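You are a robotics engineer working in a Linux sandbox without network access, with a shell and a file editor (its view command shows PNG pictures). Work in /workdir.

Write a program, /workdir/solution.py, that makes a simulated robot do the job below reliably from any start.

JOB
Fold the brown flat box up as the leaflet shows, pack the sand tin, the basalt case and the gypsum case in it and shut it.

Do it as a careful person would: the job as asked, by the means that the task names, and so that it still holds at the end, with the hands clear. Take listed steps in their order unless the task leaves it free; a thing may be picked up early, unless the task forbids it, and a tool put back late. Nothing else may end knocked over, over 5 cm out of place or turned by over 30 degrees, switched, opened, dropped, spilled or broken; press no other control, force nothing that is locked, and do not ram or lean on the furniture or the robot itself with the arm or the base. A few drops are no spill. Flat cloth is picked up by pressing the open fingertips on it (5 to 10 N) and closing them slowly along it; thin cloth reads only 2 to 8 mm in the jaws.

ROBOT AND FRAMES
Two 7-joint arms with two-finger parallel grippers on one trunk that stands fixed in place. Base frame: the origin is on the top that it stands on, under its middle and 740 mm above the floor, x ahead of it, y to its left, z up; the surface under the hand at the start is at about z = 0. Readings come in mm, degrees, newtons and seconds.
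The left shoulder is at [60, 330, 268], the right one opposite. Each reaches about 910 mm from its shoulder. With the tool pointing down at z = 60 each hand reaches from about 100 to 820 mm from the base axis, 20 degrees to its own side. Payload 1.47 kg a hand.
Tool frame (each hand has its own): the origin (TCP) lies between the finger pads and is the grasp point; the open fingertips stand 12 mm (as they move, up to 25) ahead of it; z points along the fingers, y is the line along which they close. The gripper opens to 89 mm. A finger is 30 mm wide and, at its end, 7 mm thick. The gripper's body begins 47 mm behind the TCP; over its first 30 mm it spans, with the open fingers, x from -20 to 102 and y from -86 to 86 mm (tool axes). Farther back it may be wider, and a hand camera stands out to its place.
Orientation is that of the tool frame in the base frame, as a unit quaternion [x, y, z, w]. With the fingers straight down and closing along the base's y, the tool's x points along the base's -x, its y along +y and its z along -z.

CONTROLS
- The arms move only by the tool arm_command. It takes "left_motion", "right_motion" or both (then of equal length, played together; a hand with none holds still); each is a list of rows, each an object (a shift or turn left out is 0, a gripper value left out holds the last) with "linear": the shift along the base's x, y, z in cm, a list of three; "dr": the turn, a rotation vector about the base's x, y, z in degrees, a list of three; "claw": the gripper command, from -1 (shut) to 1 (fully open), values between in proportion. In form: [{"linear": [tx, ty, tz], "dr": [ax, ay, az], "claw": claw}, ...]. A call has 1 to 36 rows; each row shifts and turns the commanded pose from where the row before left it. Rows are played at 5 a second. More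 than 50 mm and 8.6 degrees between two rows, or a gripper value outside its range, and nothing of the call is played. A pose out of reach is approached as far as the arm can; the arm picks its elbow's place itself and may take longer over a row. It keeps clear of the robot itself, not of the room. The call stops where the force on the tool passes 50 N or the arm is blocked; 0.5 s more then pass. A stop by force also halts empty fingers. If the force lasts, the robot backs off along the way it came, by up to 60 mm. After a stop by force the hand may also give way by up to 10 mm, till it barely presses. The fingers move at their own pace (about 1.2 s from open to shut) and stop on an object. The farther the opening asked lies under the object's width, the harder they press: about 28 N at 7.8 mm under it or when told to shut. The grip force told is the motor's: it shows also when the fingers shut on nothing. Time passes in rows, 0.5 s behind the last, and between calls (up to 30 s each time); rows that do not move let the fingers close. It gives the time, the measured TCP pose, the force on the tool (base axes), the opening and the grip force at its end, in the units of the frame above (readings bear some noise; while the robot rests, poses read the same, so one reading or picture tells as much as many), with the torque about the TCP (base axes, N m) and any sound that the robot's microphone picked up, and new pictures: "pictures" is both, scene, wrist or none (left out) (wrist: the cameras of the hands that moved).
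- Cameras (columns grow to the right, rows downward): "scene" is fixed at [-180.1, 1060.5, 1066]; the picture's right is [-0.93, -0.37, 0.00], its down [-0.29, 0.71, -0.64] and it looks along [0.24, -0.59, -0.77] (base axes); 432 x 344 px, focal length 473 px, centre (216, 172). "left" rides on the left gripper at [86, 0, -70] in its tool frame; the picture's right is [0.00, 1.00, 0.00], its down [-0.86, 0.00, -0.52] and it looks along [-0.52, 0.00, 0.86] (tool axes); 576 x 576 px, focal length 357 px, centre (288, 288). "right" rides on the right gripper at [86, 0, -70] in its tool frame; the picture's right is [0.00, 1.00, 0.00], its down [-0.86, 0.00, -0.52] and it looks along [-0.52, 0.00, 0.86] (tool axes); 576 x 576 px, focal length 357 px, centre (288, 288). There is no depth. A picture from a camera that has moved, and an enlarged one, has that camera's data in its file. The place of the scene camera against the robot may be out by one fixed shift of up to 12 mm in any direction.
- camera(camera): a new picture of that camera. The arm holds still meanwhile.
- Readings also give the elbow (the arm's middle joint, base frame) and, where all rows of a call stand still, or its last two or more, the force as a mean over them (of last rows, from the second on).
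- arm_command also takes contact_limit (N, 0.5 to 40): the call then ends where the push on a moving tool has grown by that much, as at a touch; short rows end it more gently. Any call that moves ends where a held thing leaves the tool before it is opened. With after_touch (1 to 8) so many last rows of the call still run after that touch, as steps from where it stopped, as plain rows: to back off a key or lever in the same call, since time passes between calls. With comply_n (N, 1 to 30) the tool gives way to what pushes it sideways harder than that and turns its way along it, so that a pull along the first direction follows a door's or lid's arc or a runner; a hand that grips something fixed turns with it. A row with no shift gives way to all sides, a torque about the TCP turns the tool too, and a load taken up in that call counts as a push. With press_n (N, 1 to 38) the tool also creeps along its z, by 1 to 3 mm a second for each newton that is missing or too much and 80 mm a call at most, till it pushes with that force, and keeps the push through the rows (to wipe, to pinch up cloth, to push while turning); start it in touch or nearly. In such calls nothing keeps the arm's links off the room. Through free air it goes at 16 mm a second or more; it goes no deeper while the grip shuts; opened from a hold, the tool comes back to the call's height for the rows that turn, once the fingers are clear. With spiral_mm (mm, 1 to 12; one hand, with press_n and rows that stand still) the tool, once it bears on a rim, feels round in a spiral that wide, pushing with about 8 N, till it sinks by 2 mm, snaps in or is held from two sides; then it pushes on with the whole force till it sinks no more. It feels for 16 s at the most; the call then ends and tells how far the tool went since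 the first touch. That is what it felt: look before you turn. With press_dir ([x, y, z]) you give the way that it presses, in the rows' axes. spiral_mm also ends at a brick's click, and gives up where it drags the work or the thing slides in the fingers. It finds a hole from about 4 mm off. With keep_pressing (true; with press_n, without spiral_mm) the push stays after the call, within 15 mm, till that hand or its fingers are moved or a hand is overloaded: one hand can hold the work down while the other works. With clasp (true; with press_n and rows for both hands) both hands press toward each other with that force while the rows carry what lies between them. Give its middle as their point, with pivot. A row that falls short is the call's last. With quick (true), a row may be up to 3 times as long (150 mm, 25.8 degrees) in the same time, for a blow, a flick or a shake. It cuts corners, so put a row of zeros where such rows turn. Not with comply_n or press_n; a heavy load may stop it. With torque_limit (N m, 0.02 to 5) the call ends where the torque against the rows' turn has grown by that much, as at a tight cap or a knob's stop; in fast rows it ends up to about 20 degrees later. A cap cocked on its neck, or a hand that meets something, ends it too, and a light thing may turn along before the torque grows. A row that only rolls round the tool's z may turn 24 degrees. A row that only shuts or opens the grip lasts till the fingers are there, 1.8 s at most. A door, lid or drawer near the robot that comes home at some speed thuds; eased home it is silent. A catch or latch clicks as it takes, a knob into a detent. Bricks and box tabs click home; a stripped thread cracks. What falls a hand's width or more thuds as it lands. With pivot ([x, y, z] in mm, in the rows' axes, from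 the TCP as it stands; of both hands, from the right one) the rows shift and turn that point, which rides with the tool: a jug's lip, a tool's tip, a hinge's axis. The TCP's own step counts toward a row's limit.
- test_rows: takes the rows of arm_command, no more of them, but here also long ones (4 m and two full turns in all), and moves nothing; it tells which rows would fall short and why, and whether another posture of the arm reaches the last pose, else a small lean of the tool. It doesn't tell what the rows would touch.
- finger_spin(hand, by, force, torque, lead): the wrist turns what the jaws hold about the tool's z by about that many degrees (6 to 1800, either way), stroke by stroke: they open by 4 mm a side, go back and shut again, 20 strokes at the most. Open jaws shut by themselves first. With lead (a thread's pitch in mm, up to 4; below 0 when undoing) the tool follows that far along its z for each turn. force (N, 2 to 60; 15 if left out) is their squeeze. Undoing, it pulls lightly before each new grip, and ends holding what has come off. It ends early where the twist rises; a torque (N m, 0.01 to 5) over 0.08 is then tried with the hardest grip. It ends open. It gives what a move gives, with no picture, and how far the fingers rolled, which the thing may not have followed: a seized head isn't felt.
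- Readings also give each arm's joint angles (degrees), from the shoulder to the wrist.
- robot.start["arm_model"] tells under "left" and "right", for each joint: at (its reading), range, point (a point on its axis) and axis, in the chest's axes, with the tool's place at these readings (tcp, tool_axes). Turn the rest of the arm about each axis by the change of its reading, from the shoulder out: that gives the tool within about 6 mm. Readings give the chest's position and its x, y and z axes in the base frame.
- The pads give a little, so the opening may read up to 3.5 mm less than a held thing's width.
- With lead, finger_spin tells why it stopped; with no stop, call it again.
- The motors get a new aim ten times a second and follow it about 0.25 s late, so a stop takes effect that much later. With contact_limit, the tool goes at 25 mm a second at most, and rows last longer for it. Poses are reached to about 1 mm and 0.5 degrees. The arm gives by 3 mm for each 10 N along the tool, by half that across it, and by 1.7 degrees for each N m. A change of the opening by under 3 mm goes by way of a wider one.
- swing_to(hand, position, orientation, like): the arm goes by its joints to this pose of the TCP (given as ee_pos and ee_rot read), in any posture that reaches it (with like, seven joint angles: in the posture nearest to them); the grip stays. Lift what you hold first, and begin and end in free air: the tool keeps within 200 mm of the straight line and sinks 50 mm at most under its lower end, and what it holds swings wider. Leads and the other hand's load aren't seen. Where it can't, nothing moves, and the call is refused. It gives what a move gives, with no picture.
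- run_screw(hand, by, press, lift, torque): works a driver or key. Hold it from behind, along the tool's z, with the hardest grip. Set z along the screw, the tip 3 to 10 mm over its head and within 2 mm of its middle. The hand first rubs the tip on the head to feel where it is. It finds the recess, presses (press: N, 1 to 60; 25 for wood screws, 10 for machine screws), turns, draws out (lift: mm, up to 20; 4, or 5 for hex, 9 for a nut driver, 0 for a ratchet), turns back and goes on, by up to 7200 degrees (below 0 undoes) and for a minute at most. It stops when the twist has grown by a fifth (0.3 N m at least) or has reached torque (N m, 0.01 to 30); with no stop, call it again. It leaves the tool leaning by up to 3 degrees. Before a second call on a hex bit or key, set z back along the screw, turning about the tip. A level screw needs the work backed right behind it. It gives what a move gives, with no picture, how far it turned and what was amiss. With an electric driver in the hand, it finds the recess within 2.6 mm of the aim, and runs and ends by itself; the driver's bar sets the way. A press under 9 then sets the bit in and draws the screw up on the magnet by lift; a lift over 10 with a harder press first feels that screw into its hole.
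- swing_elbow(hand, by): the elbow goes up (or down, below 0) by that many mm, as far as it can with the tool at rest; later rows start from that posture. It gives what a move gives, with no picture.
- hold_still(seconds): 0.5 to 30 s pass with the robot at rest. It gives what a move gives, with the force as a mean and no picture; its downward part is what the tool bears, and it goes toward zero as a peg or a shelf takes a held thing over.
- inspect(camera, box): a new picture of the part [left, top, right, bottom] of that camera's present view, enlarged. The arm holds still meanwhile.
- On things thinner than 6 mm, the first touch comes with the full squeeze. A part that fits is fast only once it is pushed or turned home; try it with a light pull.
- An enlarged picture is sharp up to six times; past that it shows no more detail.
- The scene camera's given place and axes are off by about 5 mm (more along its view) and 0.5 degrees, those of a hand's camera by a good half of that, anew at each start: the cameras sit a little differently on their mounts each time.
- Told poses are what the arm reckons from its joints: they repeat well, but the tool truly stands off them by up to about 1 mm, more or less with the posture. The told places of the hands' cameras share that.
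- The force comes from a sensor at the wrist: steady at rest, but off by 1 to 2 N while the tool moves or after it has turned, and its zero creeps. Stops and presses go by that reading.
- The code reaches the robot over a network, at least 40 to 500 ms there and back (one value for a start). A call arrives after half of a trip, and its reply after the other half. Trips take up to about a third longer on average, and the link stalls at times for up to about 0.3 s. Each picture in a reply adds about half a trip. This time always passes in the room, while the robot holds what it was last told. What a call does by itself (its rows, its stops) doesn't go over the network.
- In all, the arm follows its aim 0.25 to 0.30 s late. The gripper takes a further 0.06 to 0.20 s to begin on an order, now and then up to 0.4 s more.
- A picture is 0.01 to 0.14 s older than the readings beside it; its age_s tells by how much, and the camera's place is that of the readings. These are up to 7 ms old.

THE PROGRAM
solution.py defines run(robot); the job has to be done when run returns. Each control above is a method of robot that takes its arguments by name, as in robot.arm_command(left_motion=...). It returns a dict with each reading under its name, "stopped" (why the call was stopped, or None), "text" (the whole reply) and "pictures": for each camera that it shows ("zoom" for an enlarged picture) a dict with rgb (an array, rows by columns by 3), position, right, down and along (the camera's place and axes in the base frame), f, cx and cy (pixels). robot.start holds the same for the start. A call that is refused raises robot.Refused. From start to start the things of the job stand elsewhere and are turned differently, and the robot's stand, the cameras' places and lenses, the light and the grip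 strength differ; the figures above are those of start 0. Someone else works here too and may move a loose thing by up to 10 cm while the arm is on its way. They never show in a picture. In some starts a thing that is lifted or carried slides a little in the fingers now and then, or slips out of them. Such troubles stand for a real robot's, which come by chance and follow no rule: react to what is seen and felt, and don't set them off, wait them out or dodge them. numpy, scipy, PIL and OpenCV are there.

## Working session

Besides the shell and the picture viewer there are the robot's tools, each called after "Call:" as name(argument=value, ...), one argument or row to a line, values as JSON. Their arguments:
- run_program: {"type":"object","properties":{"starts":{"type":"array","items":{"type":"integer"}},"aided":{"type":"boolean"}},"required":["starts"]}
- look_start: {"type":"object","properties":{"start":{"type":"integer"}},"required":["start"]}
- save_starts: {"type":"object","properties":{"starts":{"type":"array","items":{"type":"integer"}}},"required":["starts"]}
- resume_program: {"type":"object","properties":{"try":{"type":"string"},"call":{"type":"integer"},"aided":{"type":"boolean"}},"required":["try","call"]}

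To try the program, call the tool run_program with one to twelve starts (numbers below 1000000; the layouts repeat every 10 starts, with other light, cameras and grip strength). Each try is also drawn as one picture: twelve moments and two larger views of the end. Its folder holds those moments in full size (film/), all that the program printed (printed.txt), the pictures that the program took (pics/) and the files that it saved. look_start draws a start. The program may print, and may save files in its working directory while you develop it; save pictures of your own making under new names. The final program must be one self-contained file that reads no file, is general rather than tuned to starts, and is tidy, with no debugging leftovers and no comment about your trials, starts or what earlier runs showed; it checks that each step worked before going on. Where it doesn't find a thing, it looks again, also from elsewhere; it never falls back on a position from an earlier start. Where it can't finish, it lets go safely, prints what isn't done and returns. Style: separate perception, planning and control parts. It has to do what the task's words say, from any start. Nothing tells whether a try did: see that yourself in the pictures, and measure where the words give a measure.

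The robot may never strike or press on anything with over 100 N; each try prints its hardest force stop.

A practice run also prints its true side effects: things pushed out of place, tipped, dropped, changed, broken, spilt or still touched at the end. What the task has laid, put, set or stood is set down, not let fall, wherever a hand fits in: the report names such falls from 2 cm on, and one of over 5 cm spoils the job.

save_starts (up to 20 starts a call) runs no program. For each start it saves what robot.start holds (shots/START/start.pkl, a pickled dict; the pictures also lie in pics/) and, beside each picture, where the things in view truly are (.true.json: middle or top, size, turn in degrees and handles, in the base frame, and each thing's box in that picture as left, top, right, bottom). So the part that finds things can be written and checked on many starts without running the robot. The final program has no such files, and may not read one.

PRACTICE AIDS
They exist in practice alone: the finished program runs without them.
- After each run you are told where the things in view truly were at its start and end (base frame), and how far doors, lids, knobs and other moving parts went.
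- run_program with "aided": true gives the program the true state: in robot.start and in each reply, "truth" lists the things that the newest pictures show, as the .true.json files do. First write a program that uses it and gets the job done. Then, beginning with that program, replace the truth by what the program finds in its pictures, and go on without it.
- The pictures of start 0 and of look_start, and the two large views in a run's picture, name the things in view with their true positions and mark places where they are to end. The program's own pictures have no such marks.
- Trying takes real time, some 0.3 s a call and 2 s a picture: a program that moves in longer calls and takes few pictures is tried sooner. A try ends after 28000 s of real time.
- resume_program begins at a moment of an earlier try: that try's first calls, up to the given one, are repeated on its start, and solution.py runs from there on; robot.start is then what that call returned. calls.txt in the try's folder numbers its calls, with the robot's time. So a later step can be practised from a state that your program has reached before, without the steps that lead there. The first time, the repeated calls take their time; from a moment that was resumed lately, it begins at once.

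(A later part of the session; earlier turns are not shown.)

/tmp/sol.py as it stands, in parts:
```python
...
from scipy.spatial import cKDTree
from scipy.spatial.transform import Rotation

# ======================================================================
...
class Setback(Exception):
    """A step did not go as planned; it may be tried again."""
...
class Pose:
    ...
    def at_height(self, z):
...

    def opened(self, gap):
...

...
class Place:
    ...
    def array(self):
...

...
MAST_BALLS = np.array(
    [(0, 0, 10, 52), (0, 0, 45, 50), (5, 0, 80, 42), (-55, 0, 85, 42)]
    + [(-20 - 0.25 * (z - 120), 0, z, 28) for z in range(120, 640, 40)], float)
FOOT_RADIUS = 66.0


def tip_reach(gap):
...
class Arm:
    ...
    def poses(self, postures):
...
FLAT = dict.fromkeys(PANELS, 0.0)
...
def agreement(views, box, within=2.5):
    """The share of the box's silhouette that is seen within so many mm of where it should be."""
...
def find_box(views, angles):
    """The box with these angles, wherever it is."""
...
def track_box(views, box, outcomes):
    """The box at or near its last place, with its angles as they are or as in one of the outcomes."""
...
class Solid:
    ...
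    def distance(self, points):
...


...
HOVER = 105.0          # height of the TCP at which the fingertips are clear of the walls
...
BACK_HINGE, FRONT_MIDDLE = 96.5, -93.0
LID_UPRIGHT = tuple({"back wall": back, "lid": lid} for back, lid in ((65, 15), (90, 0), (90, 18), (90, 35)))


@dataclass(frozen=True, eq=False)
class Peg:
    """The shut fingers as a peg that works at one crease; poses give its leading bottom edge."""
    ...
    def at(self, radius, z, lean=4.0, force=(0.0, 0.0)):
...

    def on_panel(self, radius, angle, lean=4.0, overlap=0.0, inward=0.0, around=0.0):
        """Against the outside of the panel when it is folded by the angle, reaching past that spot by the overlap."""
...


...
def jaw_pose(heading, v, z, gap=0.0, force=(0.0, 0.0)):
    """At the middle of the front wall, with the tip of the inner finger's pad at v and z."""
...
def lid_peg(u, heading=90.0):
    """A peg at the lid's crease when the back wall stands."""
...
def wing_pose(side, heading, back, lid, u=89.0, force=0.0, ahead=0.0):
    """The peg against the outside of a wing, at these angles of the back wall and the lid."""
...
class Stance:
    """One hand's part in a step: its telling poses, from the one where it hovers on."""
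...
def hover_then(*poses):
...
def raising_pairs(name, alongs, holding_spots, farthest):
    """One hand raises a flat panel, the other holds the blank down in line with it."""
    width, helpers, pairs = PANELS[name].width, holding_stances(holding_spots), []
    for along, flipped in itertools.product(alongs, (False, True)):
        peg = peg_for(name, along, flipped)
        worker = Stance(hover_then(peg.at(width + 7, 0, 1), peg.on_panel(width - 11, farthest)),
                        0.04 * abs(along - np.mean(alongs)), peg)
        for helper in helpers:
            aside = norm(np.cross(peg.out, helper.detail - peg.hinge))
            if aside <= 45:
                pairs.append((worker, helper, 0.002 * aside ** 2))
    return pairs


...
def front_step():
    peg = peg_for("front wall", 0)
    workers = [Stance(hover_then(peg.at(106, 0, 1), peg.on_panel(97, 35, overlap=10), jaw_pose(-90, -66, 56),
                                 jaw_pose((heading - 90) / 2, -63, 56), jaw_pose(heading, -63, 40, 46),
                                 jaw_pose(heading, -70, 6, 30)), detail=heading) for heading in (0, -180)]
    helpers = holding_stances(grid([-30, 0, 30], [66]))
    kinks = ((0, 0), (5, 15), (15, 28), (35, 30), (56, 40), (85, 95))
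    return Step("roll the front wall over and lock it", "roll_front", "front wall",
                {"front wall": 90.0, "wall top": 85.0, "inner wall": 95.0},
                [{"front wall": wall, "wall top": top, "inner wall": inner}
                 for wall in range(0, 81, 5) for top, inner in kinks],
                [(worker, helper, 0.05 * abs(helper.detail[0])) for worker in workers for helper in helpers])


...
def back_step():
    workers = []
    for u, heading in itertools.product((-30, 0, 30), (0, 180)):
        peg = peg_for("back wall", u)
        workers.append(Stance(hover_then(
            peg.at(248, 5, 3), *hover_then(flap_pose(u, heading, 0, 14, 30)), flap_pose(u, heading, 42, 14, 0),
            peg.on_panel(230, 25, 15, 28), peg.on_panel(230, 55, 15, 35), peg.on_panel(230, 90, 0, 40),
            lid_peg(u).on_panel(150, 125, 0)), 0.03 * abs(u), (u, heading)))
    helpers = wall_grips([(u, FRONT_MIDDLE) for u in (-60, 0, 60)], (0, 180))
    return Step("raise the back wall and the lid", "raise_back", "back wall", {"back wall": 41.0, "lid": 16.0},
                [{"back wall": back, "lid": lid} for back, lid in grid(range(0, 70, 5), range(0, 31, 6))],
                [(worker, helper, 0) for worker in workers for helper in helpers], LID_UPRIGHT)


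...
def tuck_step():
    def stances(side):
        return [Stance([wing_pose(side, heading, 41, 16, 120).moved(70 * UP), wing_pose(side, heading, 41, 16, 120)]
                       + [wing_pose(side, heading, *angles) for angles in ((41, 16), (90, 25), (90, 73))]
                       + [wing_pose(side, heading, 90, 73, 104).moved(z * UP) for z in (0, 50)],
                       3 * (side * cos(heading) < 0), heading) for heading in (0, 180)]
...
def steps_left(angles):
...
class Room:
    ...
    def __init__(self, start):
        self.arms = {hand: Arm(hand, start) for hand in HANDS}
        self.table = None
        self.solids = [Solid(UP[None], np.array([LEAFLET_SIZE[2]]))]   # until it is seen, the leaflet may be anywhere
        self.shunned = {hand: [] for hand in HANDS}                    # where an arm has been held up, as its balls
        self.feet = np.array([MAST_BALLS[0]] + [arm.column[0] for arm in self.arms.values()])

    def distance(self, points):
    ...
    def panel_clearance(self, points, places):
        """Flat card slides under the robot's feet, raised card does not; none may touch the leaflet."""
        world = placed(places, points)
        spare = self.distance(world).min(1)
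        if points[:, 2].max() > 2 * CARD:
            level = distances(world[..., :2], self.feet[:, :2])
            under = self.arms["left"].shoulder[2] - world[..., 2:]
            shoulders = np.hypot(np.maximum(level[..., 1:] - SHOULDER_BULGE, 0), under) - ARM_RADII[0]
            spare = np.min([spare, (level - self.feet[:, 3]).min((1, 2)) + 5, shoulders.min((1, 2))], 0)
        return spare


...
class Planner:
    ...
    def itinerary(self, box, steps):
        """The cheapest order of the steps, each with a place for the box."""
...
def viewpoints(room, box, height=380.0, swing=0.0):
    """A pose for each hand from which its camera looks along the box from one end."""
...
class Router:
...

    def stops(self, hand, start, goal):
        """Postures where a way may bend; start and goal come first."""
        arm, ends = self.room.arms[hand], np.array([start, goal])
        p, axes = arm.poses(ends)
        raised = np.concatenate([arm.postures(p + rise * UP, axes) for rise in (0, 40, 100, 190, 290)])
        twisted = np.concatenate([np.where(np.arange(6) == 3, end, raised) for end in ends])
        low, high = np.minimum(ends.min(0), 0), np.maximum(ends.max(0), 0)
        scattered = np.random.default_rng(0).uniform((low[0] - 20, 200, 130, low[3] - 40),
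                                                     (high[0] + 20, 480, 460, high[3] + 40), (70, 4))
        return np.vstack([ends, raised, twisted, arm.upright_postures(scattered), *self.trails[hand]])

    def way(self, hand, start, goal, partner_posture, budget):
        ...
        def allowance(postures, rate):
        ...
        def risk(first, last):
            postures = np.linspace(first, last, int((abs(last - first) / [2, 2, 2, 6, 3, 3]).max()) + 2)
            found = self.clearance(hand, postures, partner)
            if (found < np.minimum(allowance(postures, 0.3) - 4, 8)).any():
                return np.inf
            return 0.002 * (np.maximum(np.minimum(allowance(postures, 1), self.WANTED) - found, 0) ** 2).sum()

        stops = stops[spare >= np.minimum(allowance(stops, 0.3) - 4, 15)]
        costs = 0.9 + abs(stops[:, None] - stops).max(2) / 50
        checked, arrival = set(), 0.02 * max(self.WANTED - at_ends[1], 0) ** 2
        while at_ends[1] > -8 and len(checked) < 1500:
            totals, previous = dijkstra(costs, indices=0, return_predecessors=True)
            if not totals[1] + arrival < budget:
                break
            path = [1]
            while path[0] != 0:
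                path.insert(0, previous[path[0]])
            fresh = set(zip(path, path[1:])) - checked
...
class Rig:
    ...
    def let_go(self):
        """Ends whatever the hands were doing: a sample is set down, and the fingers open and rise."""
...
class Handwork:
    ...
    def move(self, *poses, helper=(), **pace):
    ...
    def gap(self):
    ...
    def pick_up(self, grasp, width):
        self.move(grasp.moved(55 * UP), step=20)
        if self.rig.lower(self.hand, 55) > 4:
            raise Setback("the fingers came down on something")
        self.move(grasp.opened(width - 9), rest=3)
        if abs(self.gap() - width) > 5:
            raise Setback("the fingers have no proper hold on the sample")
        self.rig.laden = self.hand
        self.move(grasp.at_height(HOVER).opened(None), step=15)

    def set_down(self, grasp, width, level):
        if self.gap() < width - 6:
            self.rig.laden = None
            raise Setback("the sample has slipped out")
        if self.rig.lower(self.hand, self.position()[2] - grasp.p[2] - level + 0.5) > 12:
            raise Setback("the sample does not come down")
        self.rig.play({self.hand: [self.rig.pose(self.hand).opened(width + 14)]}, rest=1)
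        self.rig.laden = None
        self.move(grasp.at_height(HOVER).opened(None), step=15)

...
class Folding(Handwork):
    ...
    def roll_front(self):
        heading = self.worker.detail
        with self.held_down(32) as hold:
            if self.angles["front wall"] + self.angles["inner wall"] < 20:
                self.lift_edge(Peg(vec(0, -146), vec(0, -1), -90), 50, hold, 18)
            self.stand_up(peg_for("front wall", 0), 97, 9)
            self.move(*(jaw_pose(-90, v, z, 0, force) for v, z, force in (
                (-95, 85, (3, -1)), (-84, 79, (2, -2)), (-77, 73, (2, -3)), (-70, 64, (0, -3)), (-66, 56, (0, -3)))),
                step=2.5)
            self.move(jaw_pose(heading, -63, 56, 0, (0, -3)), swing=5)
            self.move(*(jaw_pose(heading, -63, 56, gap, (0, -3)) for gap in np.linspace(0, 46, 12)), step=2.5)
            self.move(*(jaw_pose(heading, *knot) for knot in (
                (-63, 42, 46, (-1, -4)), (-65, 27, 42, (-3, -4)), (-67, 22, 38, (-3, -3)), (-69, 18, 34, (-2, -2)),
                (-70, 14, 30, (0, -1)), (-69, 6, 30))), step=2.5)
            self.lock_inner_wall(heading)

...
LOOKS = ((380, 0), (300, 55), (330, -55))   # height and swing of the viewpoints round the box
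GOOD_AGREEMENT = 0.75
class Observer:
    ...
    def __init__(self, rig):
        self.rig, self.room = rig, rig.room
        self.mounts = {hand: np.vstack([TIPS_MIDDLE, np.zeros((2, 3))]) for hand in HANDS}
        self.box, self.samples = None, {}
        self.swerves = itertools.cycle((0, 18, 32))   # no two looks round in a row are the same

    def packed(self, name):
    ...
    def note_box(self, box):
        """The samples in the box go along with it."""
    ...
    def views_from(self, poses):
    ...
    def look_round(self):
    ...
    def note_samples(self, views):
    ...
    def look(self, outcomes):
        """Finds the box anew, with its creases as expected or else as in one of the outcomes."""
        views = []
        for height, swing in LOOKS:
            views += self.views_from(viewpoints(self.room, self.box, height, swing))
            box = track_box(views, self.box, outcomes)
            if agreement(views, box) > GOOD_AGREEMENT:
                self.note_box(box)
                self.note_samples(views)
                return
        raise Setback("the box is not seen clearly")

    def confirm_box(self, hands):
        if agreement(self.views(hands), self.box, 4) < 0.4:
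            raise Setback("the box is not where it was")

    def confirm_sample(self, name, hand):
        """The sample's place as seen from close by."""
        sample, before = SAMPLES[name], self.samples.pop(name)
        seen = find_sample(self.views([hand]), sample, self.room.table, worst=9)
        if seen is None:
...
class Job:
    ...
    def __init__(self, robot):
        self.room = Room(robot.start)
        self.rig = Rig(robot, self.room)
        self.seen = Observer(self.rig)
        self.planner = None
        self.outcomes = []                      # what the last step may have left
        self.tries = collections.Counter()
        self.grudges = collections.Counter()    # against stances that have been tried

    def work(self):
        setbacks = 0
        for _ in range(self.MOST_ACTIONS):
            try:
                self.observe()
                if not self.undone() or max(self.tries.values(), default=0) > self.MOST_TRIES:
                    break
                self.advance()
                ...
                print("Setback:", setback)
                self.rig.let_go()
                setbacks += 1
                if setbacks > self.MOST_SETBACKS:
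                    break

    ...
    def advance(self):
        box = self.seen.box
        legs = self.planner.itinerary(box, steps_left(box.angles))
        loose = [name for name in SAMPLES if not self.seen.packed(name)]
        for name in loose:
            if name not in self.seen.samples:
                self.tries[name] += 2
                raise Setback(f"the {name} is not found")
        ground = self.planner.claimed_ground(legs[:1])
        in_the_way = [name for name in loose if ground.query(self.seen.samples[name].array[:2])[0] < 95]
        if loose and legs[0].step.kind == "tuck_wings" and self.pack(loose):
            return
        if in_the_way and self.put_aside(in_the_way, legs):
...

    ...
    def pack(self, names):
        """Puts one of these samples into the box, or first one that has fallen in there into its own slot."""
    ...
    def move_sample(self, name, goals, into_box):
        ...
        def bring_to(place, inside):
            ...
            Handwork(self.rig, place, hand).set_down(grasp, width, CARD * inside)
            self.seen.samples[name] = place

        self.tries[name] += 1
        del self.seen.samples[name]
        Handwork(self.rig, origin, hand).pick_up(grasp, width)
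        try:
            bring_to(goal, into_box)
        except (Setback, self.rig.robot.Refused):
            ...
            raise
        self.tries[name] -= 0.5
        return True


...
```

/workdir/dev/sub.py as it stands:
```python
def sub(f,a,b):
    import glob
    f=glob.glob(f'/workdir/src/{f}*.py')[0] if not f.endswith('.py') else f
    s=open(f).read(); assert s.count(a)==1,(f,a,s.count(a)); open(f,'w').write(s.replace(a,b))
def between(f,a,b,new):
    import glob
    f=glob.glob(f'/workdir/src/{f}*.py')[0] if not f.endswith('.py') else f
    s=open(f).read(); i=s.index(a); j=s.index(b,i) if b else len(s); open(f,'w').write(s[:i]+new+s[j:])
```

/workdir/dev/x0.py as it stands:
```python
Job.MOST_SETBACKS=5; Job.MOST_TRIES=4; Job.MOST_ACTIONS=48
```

```bash
cd /workdir/dev && python3 - <<'E'
from sub import *
# denser telling poses
sub('40','''peg.at(width + 7, 0, 1), peg.on_panel(width - 11, farthest)),
''','''peg.at(width + 7, 0, 1), *(peg.on_panel(width - 11, angle) for angle in (90, farthest))),
''')
sub('40','''    workers = [Stance(hover_then(peg.at(106, 0, 1), peg.on_panel(97, 35, overlap=10), jaw_pose(-90, -66, 56),
                                 jaw_pose((heading - 90) / 2, -63, 56), jaw_pose(heading, -63, 40, 46),
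                                 jaw_pose(heading, -70, 6, 30)), detail=heading) for heading in (0, -180)]
''','''    raising = [peg.at(106, 0, 1)] + [peg.on_panel(97, angle, overlap=10) for angle in (35, 65, 90)]
    workers = [Stance(hover_then(*raising, *(jaw_pose(turned, -64, 56) for turned in np.linspace(-90, heading, 4)),
                                 jaw_pose(heading, -63, 40, 46), jaw_pose(heading, -70, 6, 30)), detail=heading)
               for heading in (0, -180)]
''')
sub('40','''            peg.on_panel(230, 25, 15, 28), peg.on_panel(230, 55, 15, 35), peg.on_panel(230, 90, 0, 40),
            lid_peg(u).on_panel(150, 125, 0)), 0.03 * abs(u), (u, heading)))
''','''            *(peg.on_panel(230, *knot) for knot in UNDER_LID[3:]), lid_peg(u).on_panel(150, 125, 0)),
            0.03 * abs(u), (u, heading)))
''')
sub('40','''(90, 18), (90, 35)))
''','''(90, 18), (90, 35)))
# As the peg pushes the lid up: the lid's angle, the peg's lean and how far it reaches under the lid.
UNDER_LID = ((5, 3, 15), (12, 8, 22), (18, 12, 26), (25, 15, 28), (35, 15, 30), (45, 15, 32), (55, 15, 35),
             (65, 12, 38), (78, 6, 40), (90, 0, 40))
''')
sub('50','''for knot in (
            (5, 3, 15), (12, 8, 22), (18, 12, 26), (25, 15, 28), (35, 15, 30), (45, 15, 32), (55, 15, 35),
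            (65, 12, 38), (78, 6, 40), (90, 0, 40))), step=7)''','for knot in UNDER_LID), step=7)')
sub('40','''                       + [wing_pose(side, heading, *angles) for angles in ((41, 16), (90, 25), (90, 73))]
''','''                       + [wing_pose(side, heading, *angles) for angles in np.linspace((41, 16), (90, 25), 5)]
                       + [wing_pose(side, heading, 90, lid) for lid in (41, 57, 73)]
''')
# raised card keeps further from the arms' bases
sub('10','import Rotation\n','import Rotation\n')
sub('15','FOOT_RADIUS = 66.0\n','FOOT_RADIUS = 66.0\nCARD_BERTH = (47.0, 77.0, 77.0)  # that raised card needs from the axes of the mast and of the arms\' feet\n')
sub('45','np.array([MAST_BALLS[0]] + [arm.column[0] for arm in self.arms.values()])','np.array([(0, 0)] + [arm.shoulder[:2] for arm in self.arms.values()])')
sub('45','self.feet[:, :2]','self.feet')
sub('45','(level - self.feet[:, 3]).min((1, 2)) + 5','(level - CARD_BERTH).min((1, 2))')
# laden hands stay low and over the table
sub('45','''            return 0.002 * (np.maximum(np.minimum(allowance(postures, 1), self.WANTED) - found, 0) ** 2).sum()
''','''            lacking = np.maximum(np.minimum(allowance(postures, 1), self.WANTED) - found, 0)
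            return 0.002 * (lacking ** 2).sum() + self.fall_risk(hand, postures)
''')
sub('45','''    def stops(self, hand, start, goal):''','''    def fall_risk(self, hand, postures):
        """A sample is best carried low, and over the table."""
        if hand != self.laden:
            return 0
        p = self.room.arms[hand].poses(postures)[0]
        return (0.0008 * np.maximum(p[:, 2] - HOVER, 0) + 0.3 * (self.room.table.distance(p) > -40)).sum()

    def stops(self, hand, start, goal):''')
sub('50','''        self.move(grasp.at_height(HOVER).opened(None), step=15)

    def set_down(self, grasp, width, level):
        if self.gap() < width - 6:
            self.rig.laden = None
            raise Setback("the sample has slipped out")
''','''        self.move(grasp.at_height(HOVER).opened(None), step=15)
        self.check_hold(width)

    def check_hold(self, width):
        if self.gap() < width - 6:
            self.rig.laden = None
            raise Setback("the sample has slipped out")

    def set_down(self, grasp, width, level):
        self.check_hold(width)
''')
sub('60','''        self.box, self.samples = None, {}
''','''        self.box, self.samples = None, {}
        self.doubted = None                           # the box's place when a glance last failed to show it
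''')
sub('60','''        if agreement(self.views(hands), self.box, 4) < 0.4:
            raise''','''        """A glance from where the hands are; it does not overrule a proper look twice."""
        doubted, self.doubted = self.doubted, None
        if doubted and abs(doubted.array - self.box.place.array).max() < 3:
            return
        if agreement(self.views(hands), self.box, 4) < 0.4:
            self.doubted = self.box.place
            raise''')
between('60','''        views = []
        for height, swing in LOOKS:
            views += self.views_from(viewpoints(self.room, self.box''','''    def confirm_box''','''        views = []
        for height, swing in LOOKS:
            views += self.views_from(viewpoints(self.room, self.box, height, swing))
            if self.accept(views, track_box(views, self.box, outcomes)):
                return
        views = self.look_round()
        if not self.accept(views, track_box(views, find_box(views, self.box.angles), outcomes)):
            raise Setback("the box is not seen clearly")

    def accept(self, views, box):
        """Notes the box and the samples if the views bear the box out; tells whether they do."""
        if agreement(views, box) < GOOD_AGREEMENT:
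            return False
        self.note_box(box)
        self.note_samples(views)
        return True

''')
sub('60','''        self.tries = collections.Counter()
''','''        self.fallen = set()                     # samples that have not been set down since they slipped
        self.tries = collections.Counter()
''')
sub('60','''                self.rig.let_go()
''','''                with contextlib.suppress(Setback, self.rig.robot.Refused):
                    self.rig.let_go()
''')
sub('60','''        legs = self.planner.itinerary(box, steps_left(box.angles))
''','''        try:
            legs = self.planner.itinerary(box, steps_left(box.angles))
        except Setback:
            if box.angles == FLAT:   # the room may have been misjudged, so it is surveyed anew
                self.planner = None
            raise
''')
sub('60','''        if loose and legs[0].step.kind == "tuck_wings" and self.pack(loose):
''','''        if legs[0].step.kind == "tuck_wings" and self.pack(loose or sorted(self.fallen)):
''')
sub('60','''            self.seen.samples[name] = place

        self.tries[name] += 1
        del self.seen.samples[name]
''','''            self.seen.samples[name] = place
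            self.fallen.discard(name)

        self.tries[name] += 0.4
        self.fallen.add(name)
        del self.seen.samples[name]
''')
sub('60','''        self.tries[name] -= 0.5
''','')
E
(python3 fake.py 2 7 0 1 3 > /tmp/f1.txt 2>&1 &  python3 fake.py 5 4 6 8 9 > /tmp/f2.txt 2>&1 &) ; sleep 500; cat /tmp/f1.txt /tmp/f2.txt
```

```text
L2: pick(l,53,0) put(450,200) pick(r,48,0) put(144,137) Setback: the hands find no free way
pick(r,48,0) put(144,137) Setback: the hands find no free way
Not done: raise the left side; raise the right side; fold the left front ear in; fold the left back ear in; fold the right front ear in; fold the right back ear in; roll the front wall over and lock it; raise the left wing; raise the right wing; raise the lid's flap; raise the back wall and the lid; lower the lid with its wings inside; shut the lid with its flap inside; pack the sand tin; pack the basalt case; pack the gypsum case.
   t 171 calls 92 cpu 166 route cpu,n [ 5.7 40. ] 19
L7: pick(r,53,10) <12s n3 c21> put(300,-575) pick(r,48,0) <16s n2 c45> put(100,-625) pick(r,70,0) <15s n6 c15> put(425,-575) DRAG(144,50,-179;c10) rais:ls CARRY(228,125,-196;c7) rais:rs CARRY(216,175,-196;c5) fold:lfe fold:rbe <5s n4 c27> CARRY(178,9,-196;c13) fold:lbe CARRY(168,-25,-196;c17) fold:rfe CARRY(156,-50,-196;c18) roll:fw CARRY(168,125,-196;c20) rais:lw CARRY(132,125,-164;c17) rais:rw <5s n3 c39> rais:f CARRY(156,50,-164;c10) rais:bw pick(r,53,0) put(300,-575) Setback: the hands find no free way
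pick(r,53,0) put(300,-575) Setback: the hands find no free way
Not done: lower the lid with its wings inside; shut the lid with its flap inside; pack the sand tin; pack the basalt case; pack the gypsum case.
   t 1110 calls 436 cpu 307 route cpu,n [ 68.9 152. ] 65
L0: L5: <0s n2 c-40> pick(r,53,0) put(197,151) Setback: the hands find no free way
pick(r,53,0) put(197,151) Setback: the hands find no free way
Not done: raise the left side; raise the right side; fold the left front ear in; fold the left back ear in; fold the right front ear in; fold the right back ear in; roll the front wall over and lock it; raise the left wing; raise the right wing; raise the lid's flap; raise the back wall and the lid; lower the lid with its wings inside; shut the lid with its flap inside; pack the sand tin; pack the basalt case; pack the gypsum case.
   t 147 calls 81 cpu 185 route cpu,n [ 2.6 35. ] 16
L4: <0s n2 c-55> pick(l,53,0) put(525,75) pick(r,48,0) <15s n2 c28> put(25,-600) pick(r,48,0) <16s n2 c26> put(175,-625) DRAG(180,0,-177;c29) rais:ls CARRY(264,0,-196;c21) rais:rs fold:rfe fold:rbe CARRY(264,275,-196;c19) fold:lfe fold:lbe roll:fw rais:lw CARRY(240,125,-180;c27) rais:rw rais:f rais:bw pick(r,53,0) put(238,166) pick(r,48,0) put(25,-600) Setback: the hands find no free way
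pick(r,48,0) 
```

```bash
cd /workdir/dev && pkill -f fake.py; python3 - <<'E'
from sub import *
sub('45','''            lacking = np.maximum(np.minimum(allowance(postures, 1), self.WANTED) - found, 0)
            return 0.002 * (lacking ** 2).sum() + self.fall_risk(hand, postures)
''','''            return 0.002 * (np.maximum(np.minimum(allowance(postures, 1), self.WANTED) - found, 0) ** 2).sum()
''')
between('45','    def fall_risk','    def stops','''    def fall_risks(self, hand, stops):
        """For each leg between two stops, how much worse it is for a sample than a low one over the table."""
        risks = 0
        for share in (0.2, 0.5, 0.8):
            p = self.room.arms[hand].poses((share * stops[:, None] + (1 - share) * stops).reshape(-1, 6))[0]
            risks += 0.002 * np.maximum(p[:, 2] - HOVER, 0) + (self.room.table.distance(p) > -40)
        return risks.reshape(len(stops), -1)

''')
sub('45','''        costs = 0.9 + abs(stops[:, None] - stops).max(2) / 50
''','''        tolls = 1 + self.fall_risks(hand, stops) if hand == self.laden else 1
        costs = 0.9 + tolls * abs(stops[:, None] - stops).max(2) / 50
''')
E
(python3 fake.py 2 7 0 1 3 > /tmp/f1.txt 2>&1 &  python3 fake.py 5 4 6 8 9 > /tmp/f2.txt 2>&1 &) ; sleep 570; cat /tmp/f1.txt /tmp/f2.txt
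```

```text
L2: pick(l,53,0) put(450,200) pick(r,48,0) put(375,-500) pick(r,70,10) put(275,-575) DRAG(144,61,176;c13) DRAG(144,125,176;c16) rais:ls <4s n3 c36> CARRY(192,-75,180;c8) <7s n4 c35> rais:rs <6s n5 c35> CARRY(156,-25,164;c8) fold:rfe CARRY(192,125,172;c15) CARRY(216,175,164;c16) fold:rbe <4s n3 c27> CARRY(168,125,164;c15) fold:lfe fold:lbe CARRY(156,-50,164;c13) roll:fw CARRY(156,125,164;c16) rais:lw <5s n3 c24> CARRY(168,150,188;c17) rais:rw rais:f CARRY(180,100,188;c11) rais:bw pick(l,53,0) put(178,99) pick(r,53,0) put(170,134) pick(r,48,0) <8s n4 c35> put(143,57) pick(r,48,0) put(221,69) CARRY(180,100,172;c13) CARRY(180,100,172;c13) <9s n2 c39> tuck:l <1s n2 c6> <0s n2 c6> pres:l <0s n2 c6> The box is folded, packed and shut.
   t 1339 calls 533 cpu 176 route cpu,n [ 68.7 191. ] 84
L7: pick(r,53,10) put(300,-575) pick(r,48,0) put(100,-625) pick(r,70,0) put(425,-575) DRAG(125,58,-177;c22) rais:ls CARRY(228,125,-196;c7) rais:rs CARRY(216,175,-196;c3) fold:rbe <5s n4 c26> fold:lfe CARRY(175,-2,-196;c13) fold:lbe CARRY(168,-25,-196;c20) fold:rfe CARRY(156,-50,-196;c21) roll:fw CARRY(168,125,-196;c20) rais:lw CARRY(132,125,-164;c17) rais:rw rais:f CARRY(156,50,-164;c10) rais:bw pick(r,53,0) put(145,84) pick(r,48,0) put(130,3) pick(r,48,0) <3s n4 c26> put(207,28) CARRY(312,250,-164;c16) tuck:l pres:l The box is folded, packed and shut.
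   t 1244 calls 484 cpu 159 route cpu,n [ 35.4 172. ] 75
L0: pick(l,53,0) put(100,600) pick(l,48,0) put(300,625) DRAG(232,109,173;c-2) DRAG(240,0,173;c17) rais:ls rais:rs fold:lfe fold:lbe fold:rfe fold:rbe roll:fw CARRY(264,125,188;c37) rais:lw rais:rw L5: <0s n2 c-40> pick(r,53,0) <3s n3 c31> put(250,-575) pick(l,48,0) put(525,275) pick(r,48,0) <10s n3 c38> put(375,-625) DRAG(164,76,172;c-1) rais:ls CARRY(216,25,164;c15) rais:rs CARRY(216,175,164;c16) fold:lfe fold:rbe <4s n3 c29> CARRY(180,-25,164;c19) fold:lbe fold:rfe roll:fw CARRY(144,125,164;c13) rais:lw <5s n3 c38> CARRY(180,100,180;c10) rais:rw CARRY(240,225,172;c16) rais:f rais:bw pick(r,53,0) <6s n3 c36> put(243,258) pick(l,48,0) put(272,180) pick(r,48,0) <8s n3 c53> put(196,192) CARRY(312,225,196;c18) tuck:l pres:l The box is folded, packed and shut.
   t 1202 calls 459 cpu 175 route cpu,n [ 49.5 165. ] 71
L4: <0s n2 c-55> pick(l,53,0) put(525,75) pick(r,48,0) put(25,-600) pick(r,48,0) put(175,-625) DRAG(180,0,-177;c27) rais:ls CARRY(264,0,-196;c21) rais:rs fold:lfe fold:rfe fold:rbe CARRY(264,275,-196;c23) fold:lbe roll:fw rais:lw CARRY(240,125,-180;c27) rais:rw CARRY(240,125,-180;c27) rais:f rais:bw pick(l,53,0) put(240,164) pick(r,48,0) put(197,91) pick(r,48,0) put(278,93) CARRY(288,175,-164;c41) tuck:l pres:l The box is folded, packed and shut.
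   t 1126 calls 420 cpu 204 route cpu,n [ 22.3 141. ] 67
L6: <0s n2 c-51> pick(r,53,0) put(450,-450) pick(l,48,0) put(525,275) DRAG(120,-150,-179;c21) rais:ls <11s n3 c31> CARRY(216,-100,-188;c24) rais:rs pick(r,48,0) put(350,-525) CARRY(216,-25,-188;c21) fold:lbe fold:rfe CARRY(252,175,-196;c19) fold:rbe <5s n3 c35> fold:lfe roll:fw CARRY(204,150,-196;c24) rais:lw CARRY(240,125,-180;c25) rais:rw rais:f rais:bw pick(r,53,0) <4s n3 c38> put(240,163) pick(r,48,0) put(200,88) pick(l,48,0) put(285,87) tuck:l <1s n3 c8> pres:l The box is folded, packed and shut.
   t 1100 calls 424 cpu 188 route cpu,n [ 42.3 156. ] 67
L8: <0s n2 c-30> 
```

```bash
cd /workdir && sleep 330; tail -n +5 /tmp/f1.txt | cut -c1-520; tail -n +7 /tmp/f2.txt | cut -c1-520; echo 'Job.MOST_SETBACKS=10; Job.MOST_TRIES=4; Job.MOST_ACTIONS=56' > dev/x0.py; python3 dev/build.py -x dev/x0.py
```

```text
L0: pick(l,53,0) put(100,600) pick(l,48,0) put(300,625) DRAG(232,109,173;c-2) DRAG(240,0,173;c17) rais:ls rais:rs fold:lfe fold:lbe fold:rfe fold:rbe roll:fw CARRY(264,125,188;c37) rais:lw rais:rw rais:f rais:bw pick(l,53,0) put(262,163) pick(l,48,0) put(229,84) pick(l,70,20) put(0,600) pick(l,48,0) put(309,87) tuck:l <3s n3 c14> pres:l The box is folded, packed and shut.
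   t 1042 calls 363 cpu 245 route cpu,n [ 11.9 111. ] 61
L1: <0s n2 c-6> pick(r,53,0) put(-125,-125) <12s n5 c37> <8s n4 c39> rais:rs <14s n4 c28> pick(l,48,0) put(225,625) pick(l,70,0) put(-25,625) CARRY(228,-25,0;c20) rais:ls fold:lbe CARRY(192,25,16;c15) fold:lfe fold:rfe fold:rbe roll:fw CARRY(204,-100,-8;c32) rais:lw <7s n3 c37> rais:rw rais:f rais:bw <23s n4 c22> pick(r,53,0) <12s n3 c34> put(197,-134) pick(l,48,0) put(241,-65) pick(l,48,0) put(161,-56) <8s n2 c47> CARRY(228,-50,0;c20) tuck:l pres:l The box is folded, packed and shut.
   t 1065 calls 419 cpu 196 route cpu,n [104.2 150. ] 63
L3: <0s n2 c-47> pick(l,53,0) put(-50,600) pick(l,48,0) put(200,650) rais:rs 
L8: <0s n2 c-30> pick(r,53,0) put(25,-600) pick(r,70,10) put(500,175) pick(r,48,10) put(400,-600) DRAG(180,29,-180;c1) rais:ls <3s n2 c42> CARRY(264,0,-196;c26) rais:rs fold:rfe fold:rbe CARRY(228,100,-196;c26) fold:lfe fold:lbe roll:fw rais:lw CARRY(252,100,-180;c37) rais:f rais:rw rais:bw pick(r,53,0) put(253,133) pick(l,48,0) put(211,59) pick(r,48,0) <3s n2 c32> put(289,57) tuck:l <4s n3 c14> pres:l The box is folded, packed and shut.
   t 1095 calls 405 cpu 225 route cpu,n [ 30. 142.] 63
L9: <0s n2 c-58> <4s n2 c43> DRAG(132,-100,170;c39) 
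```

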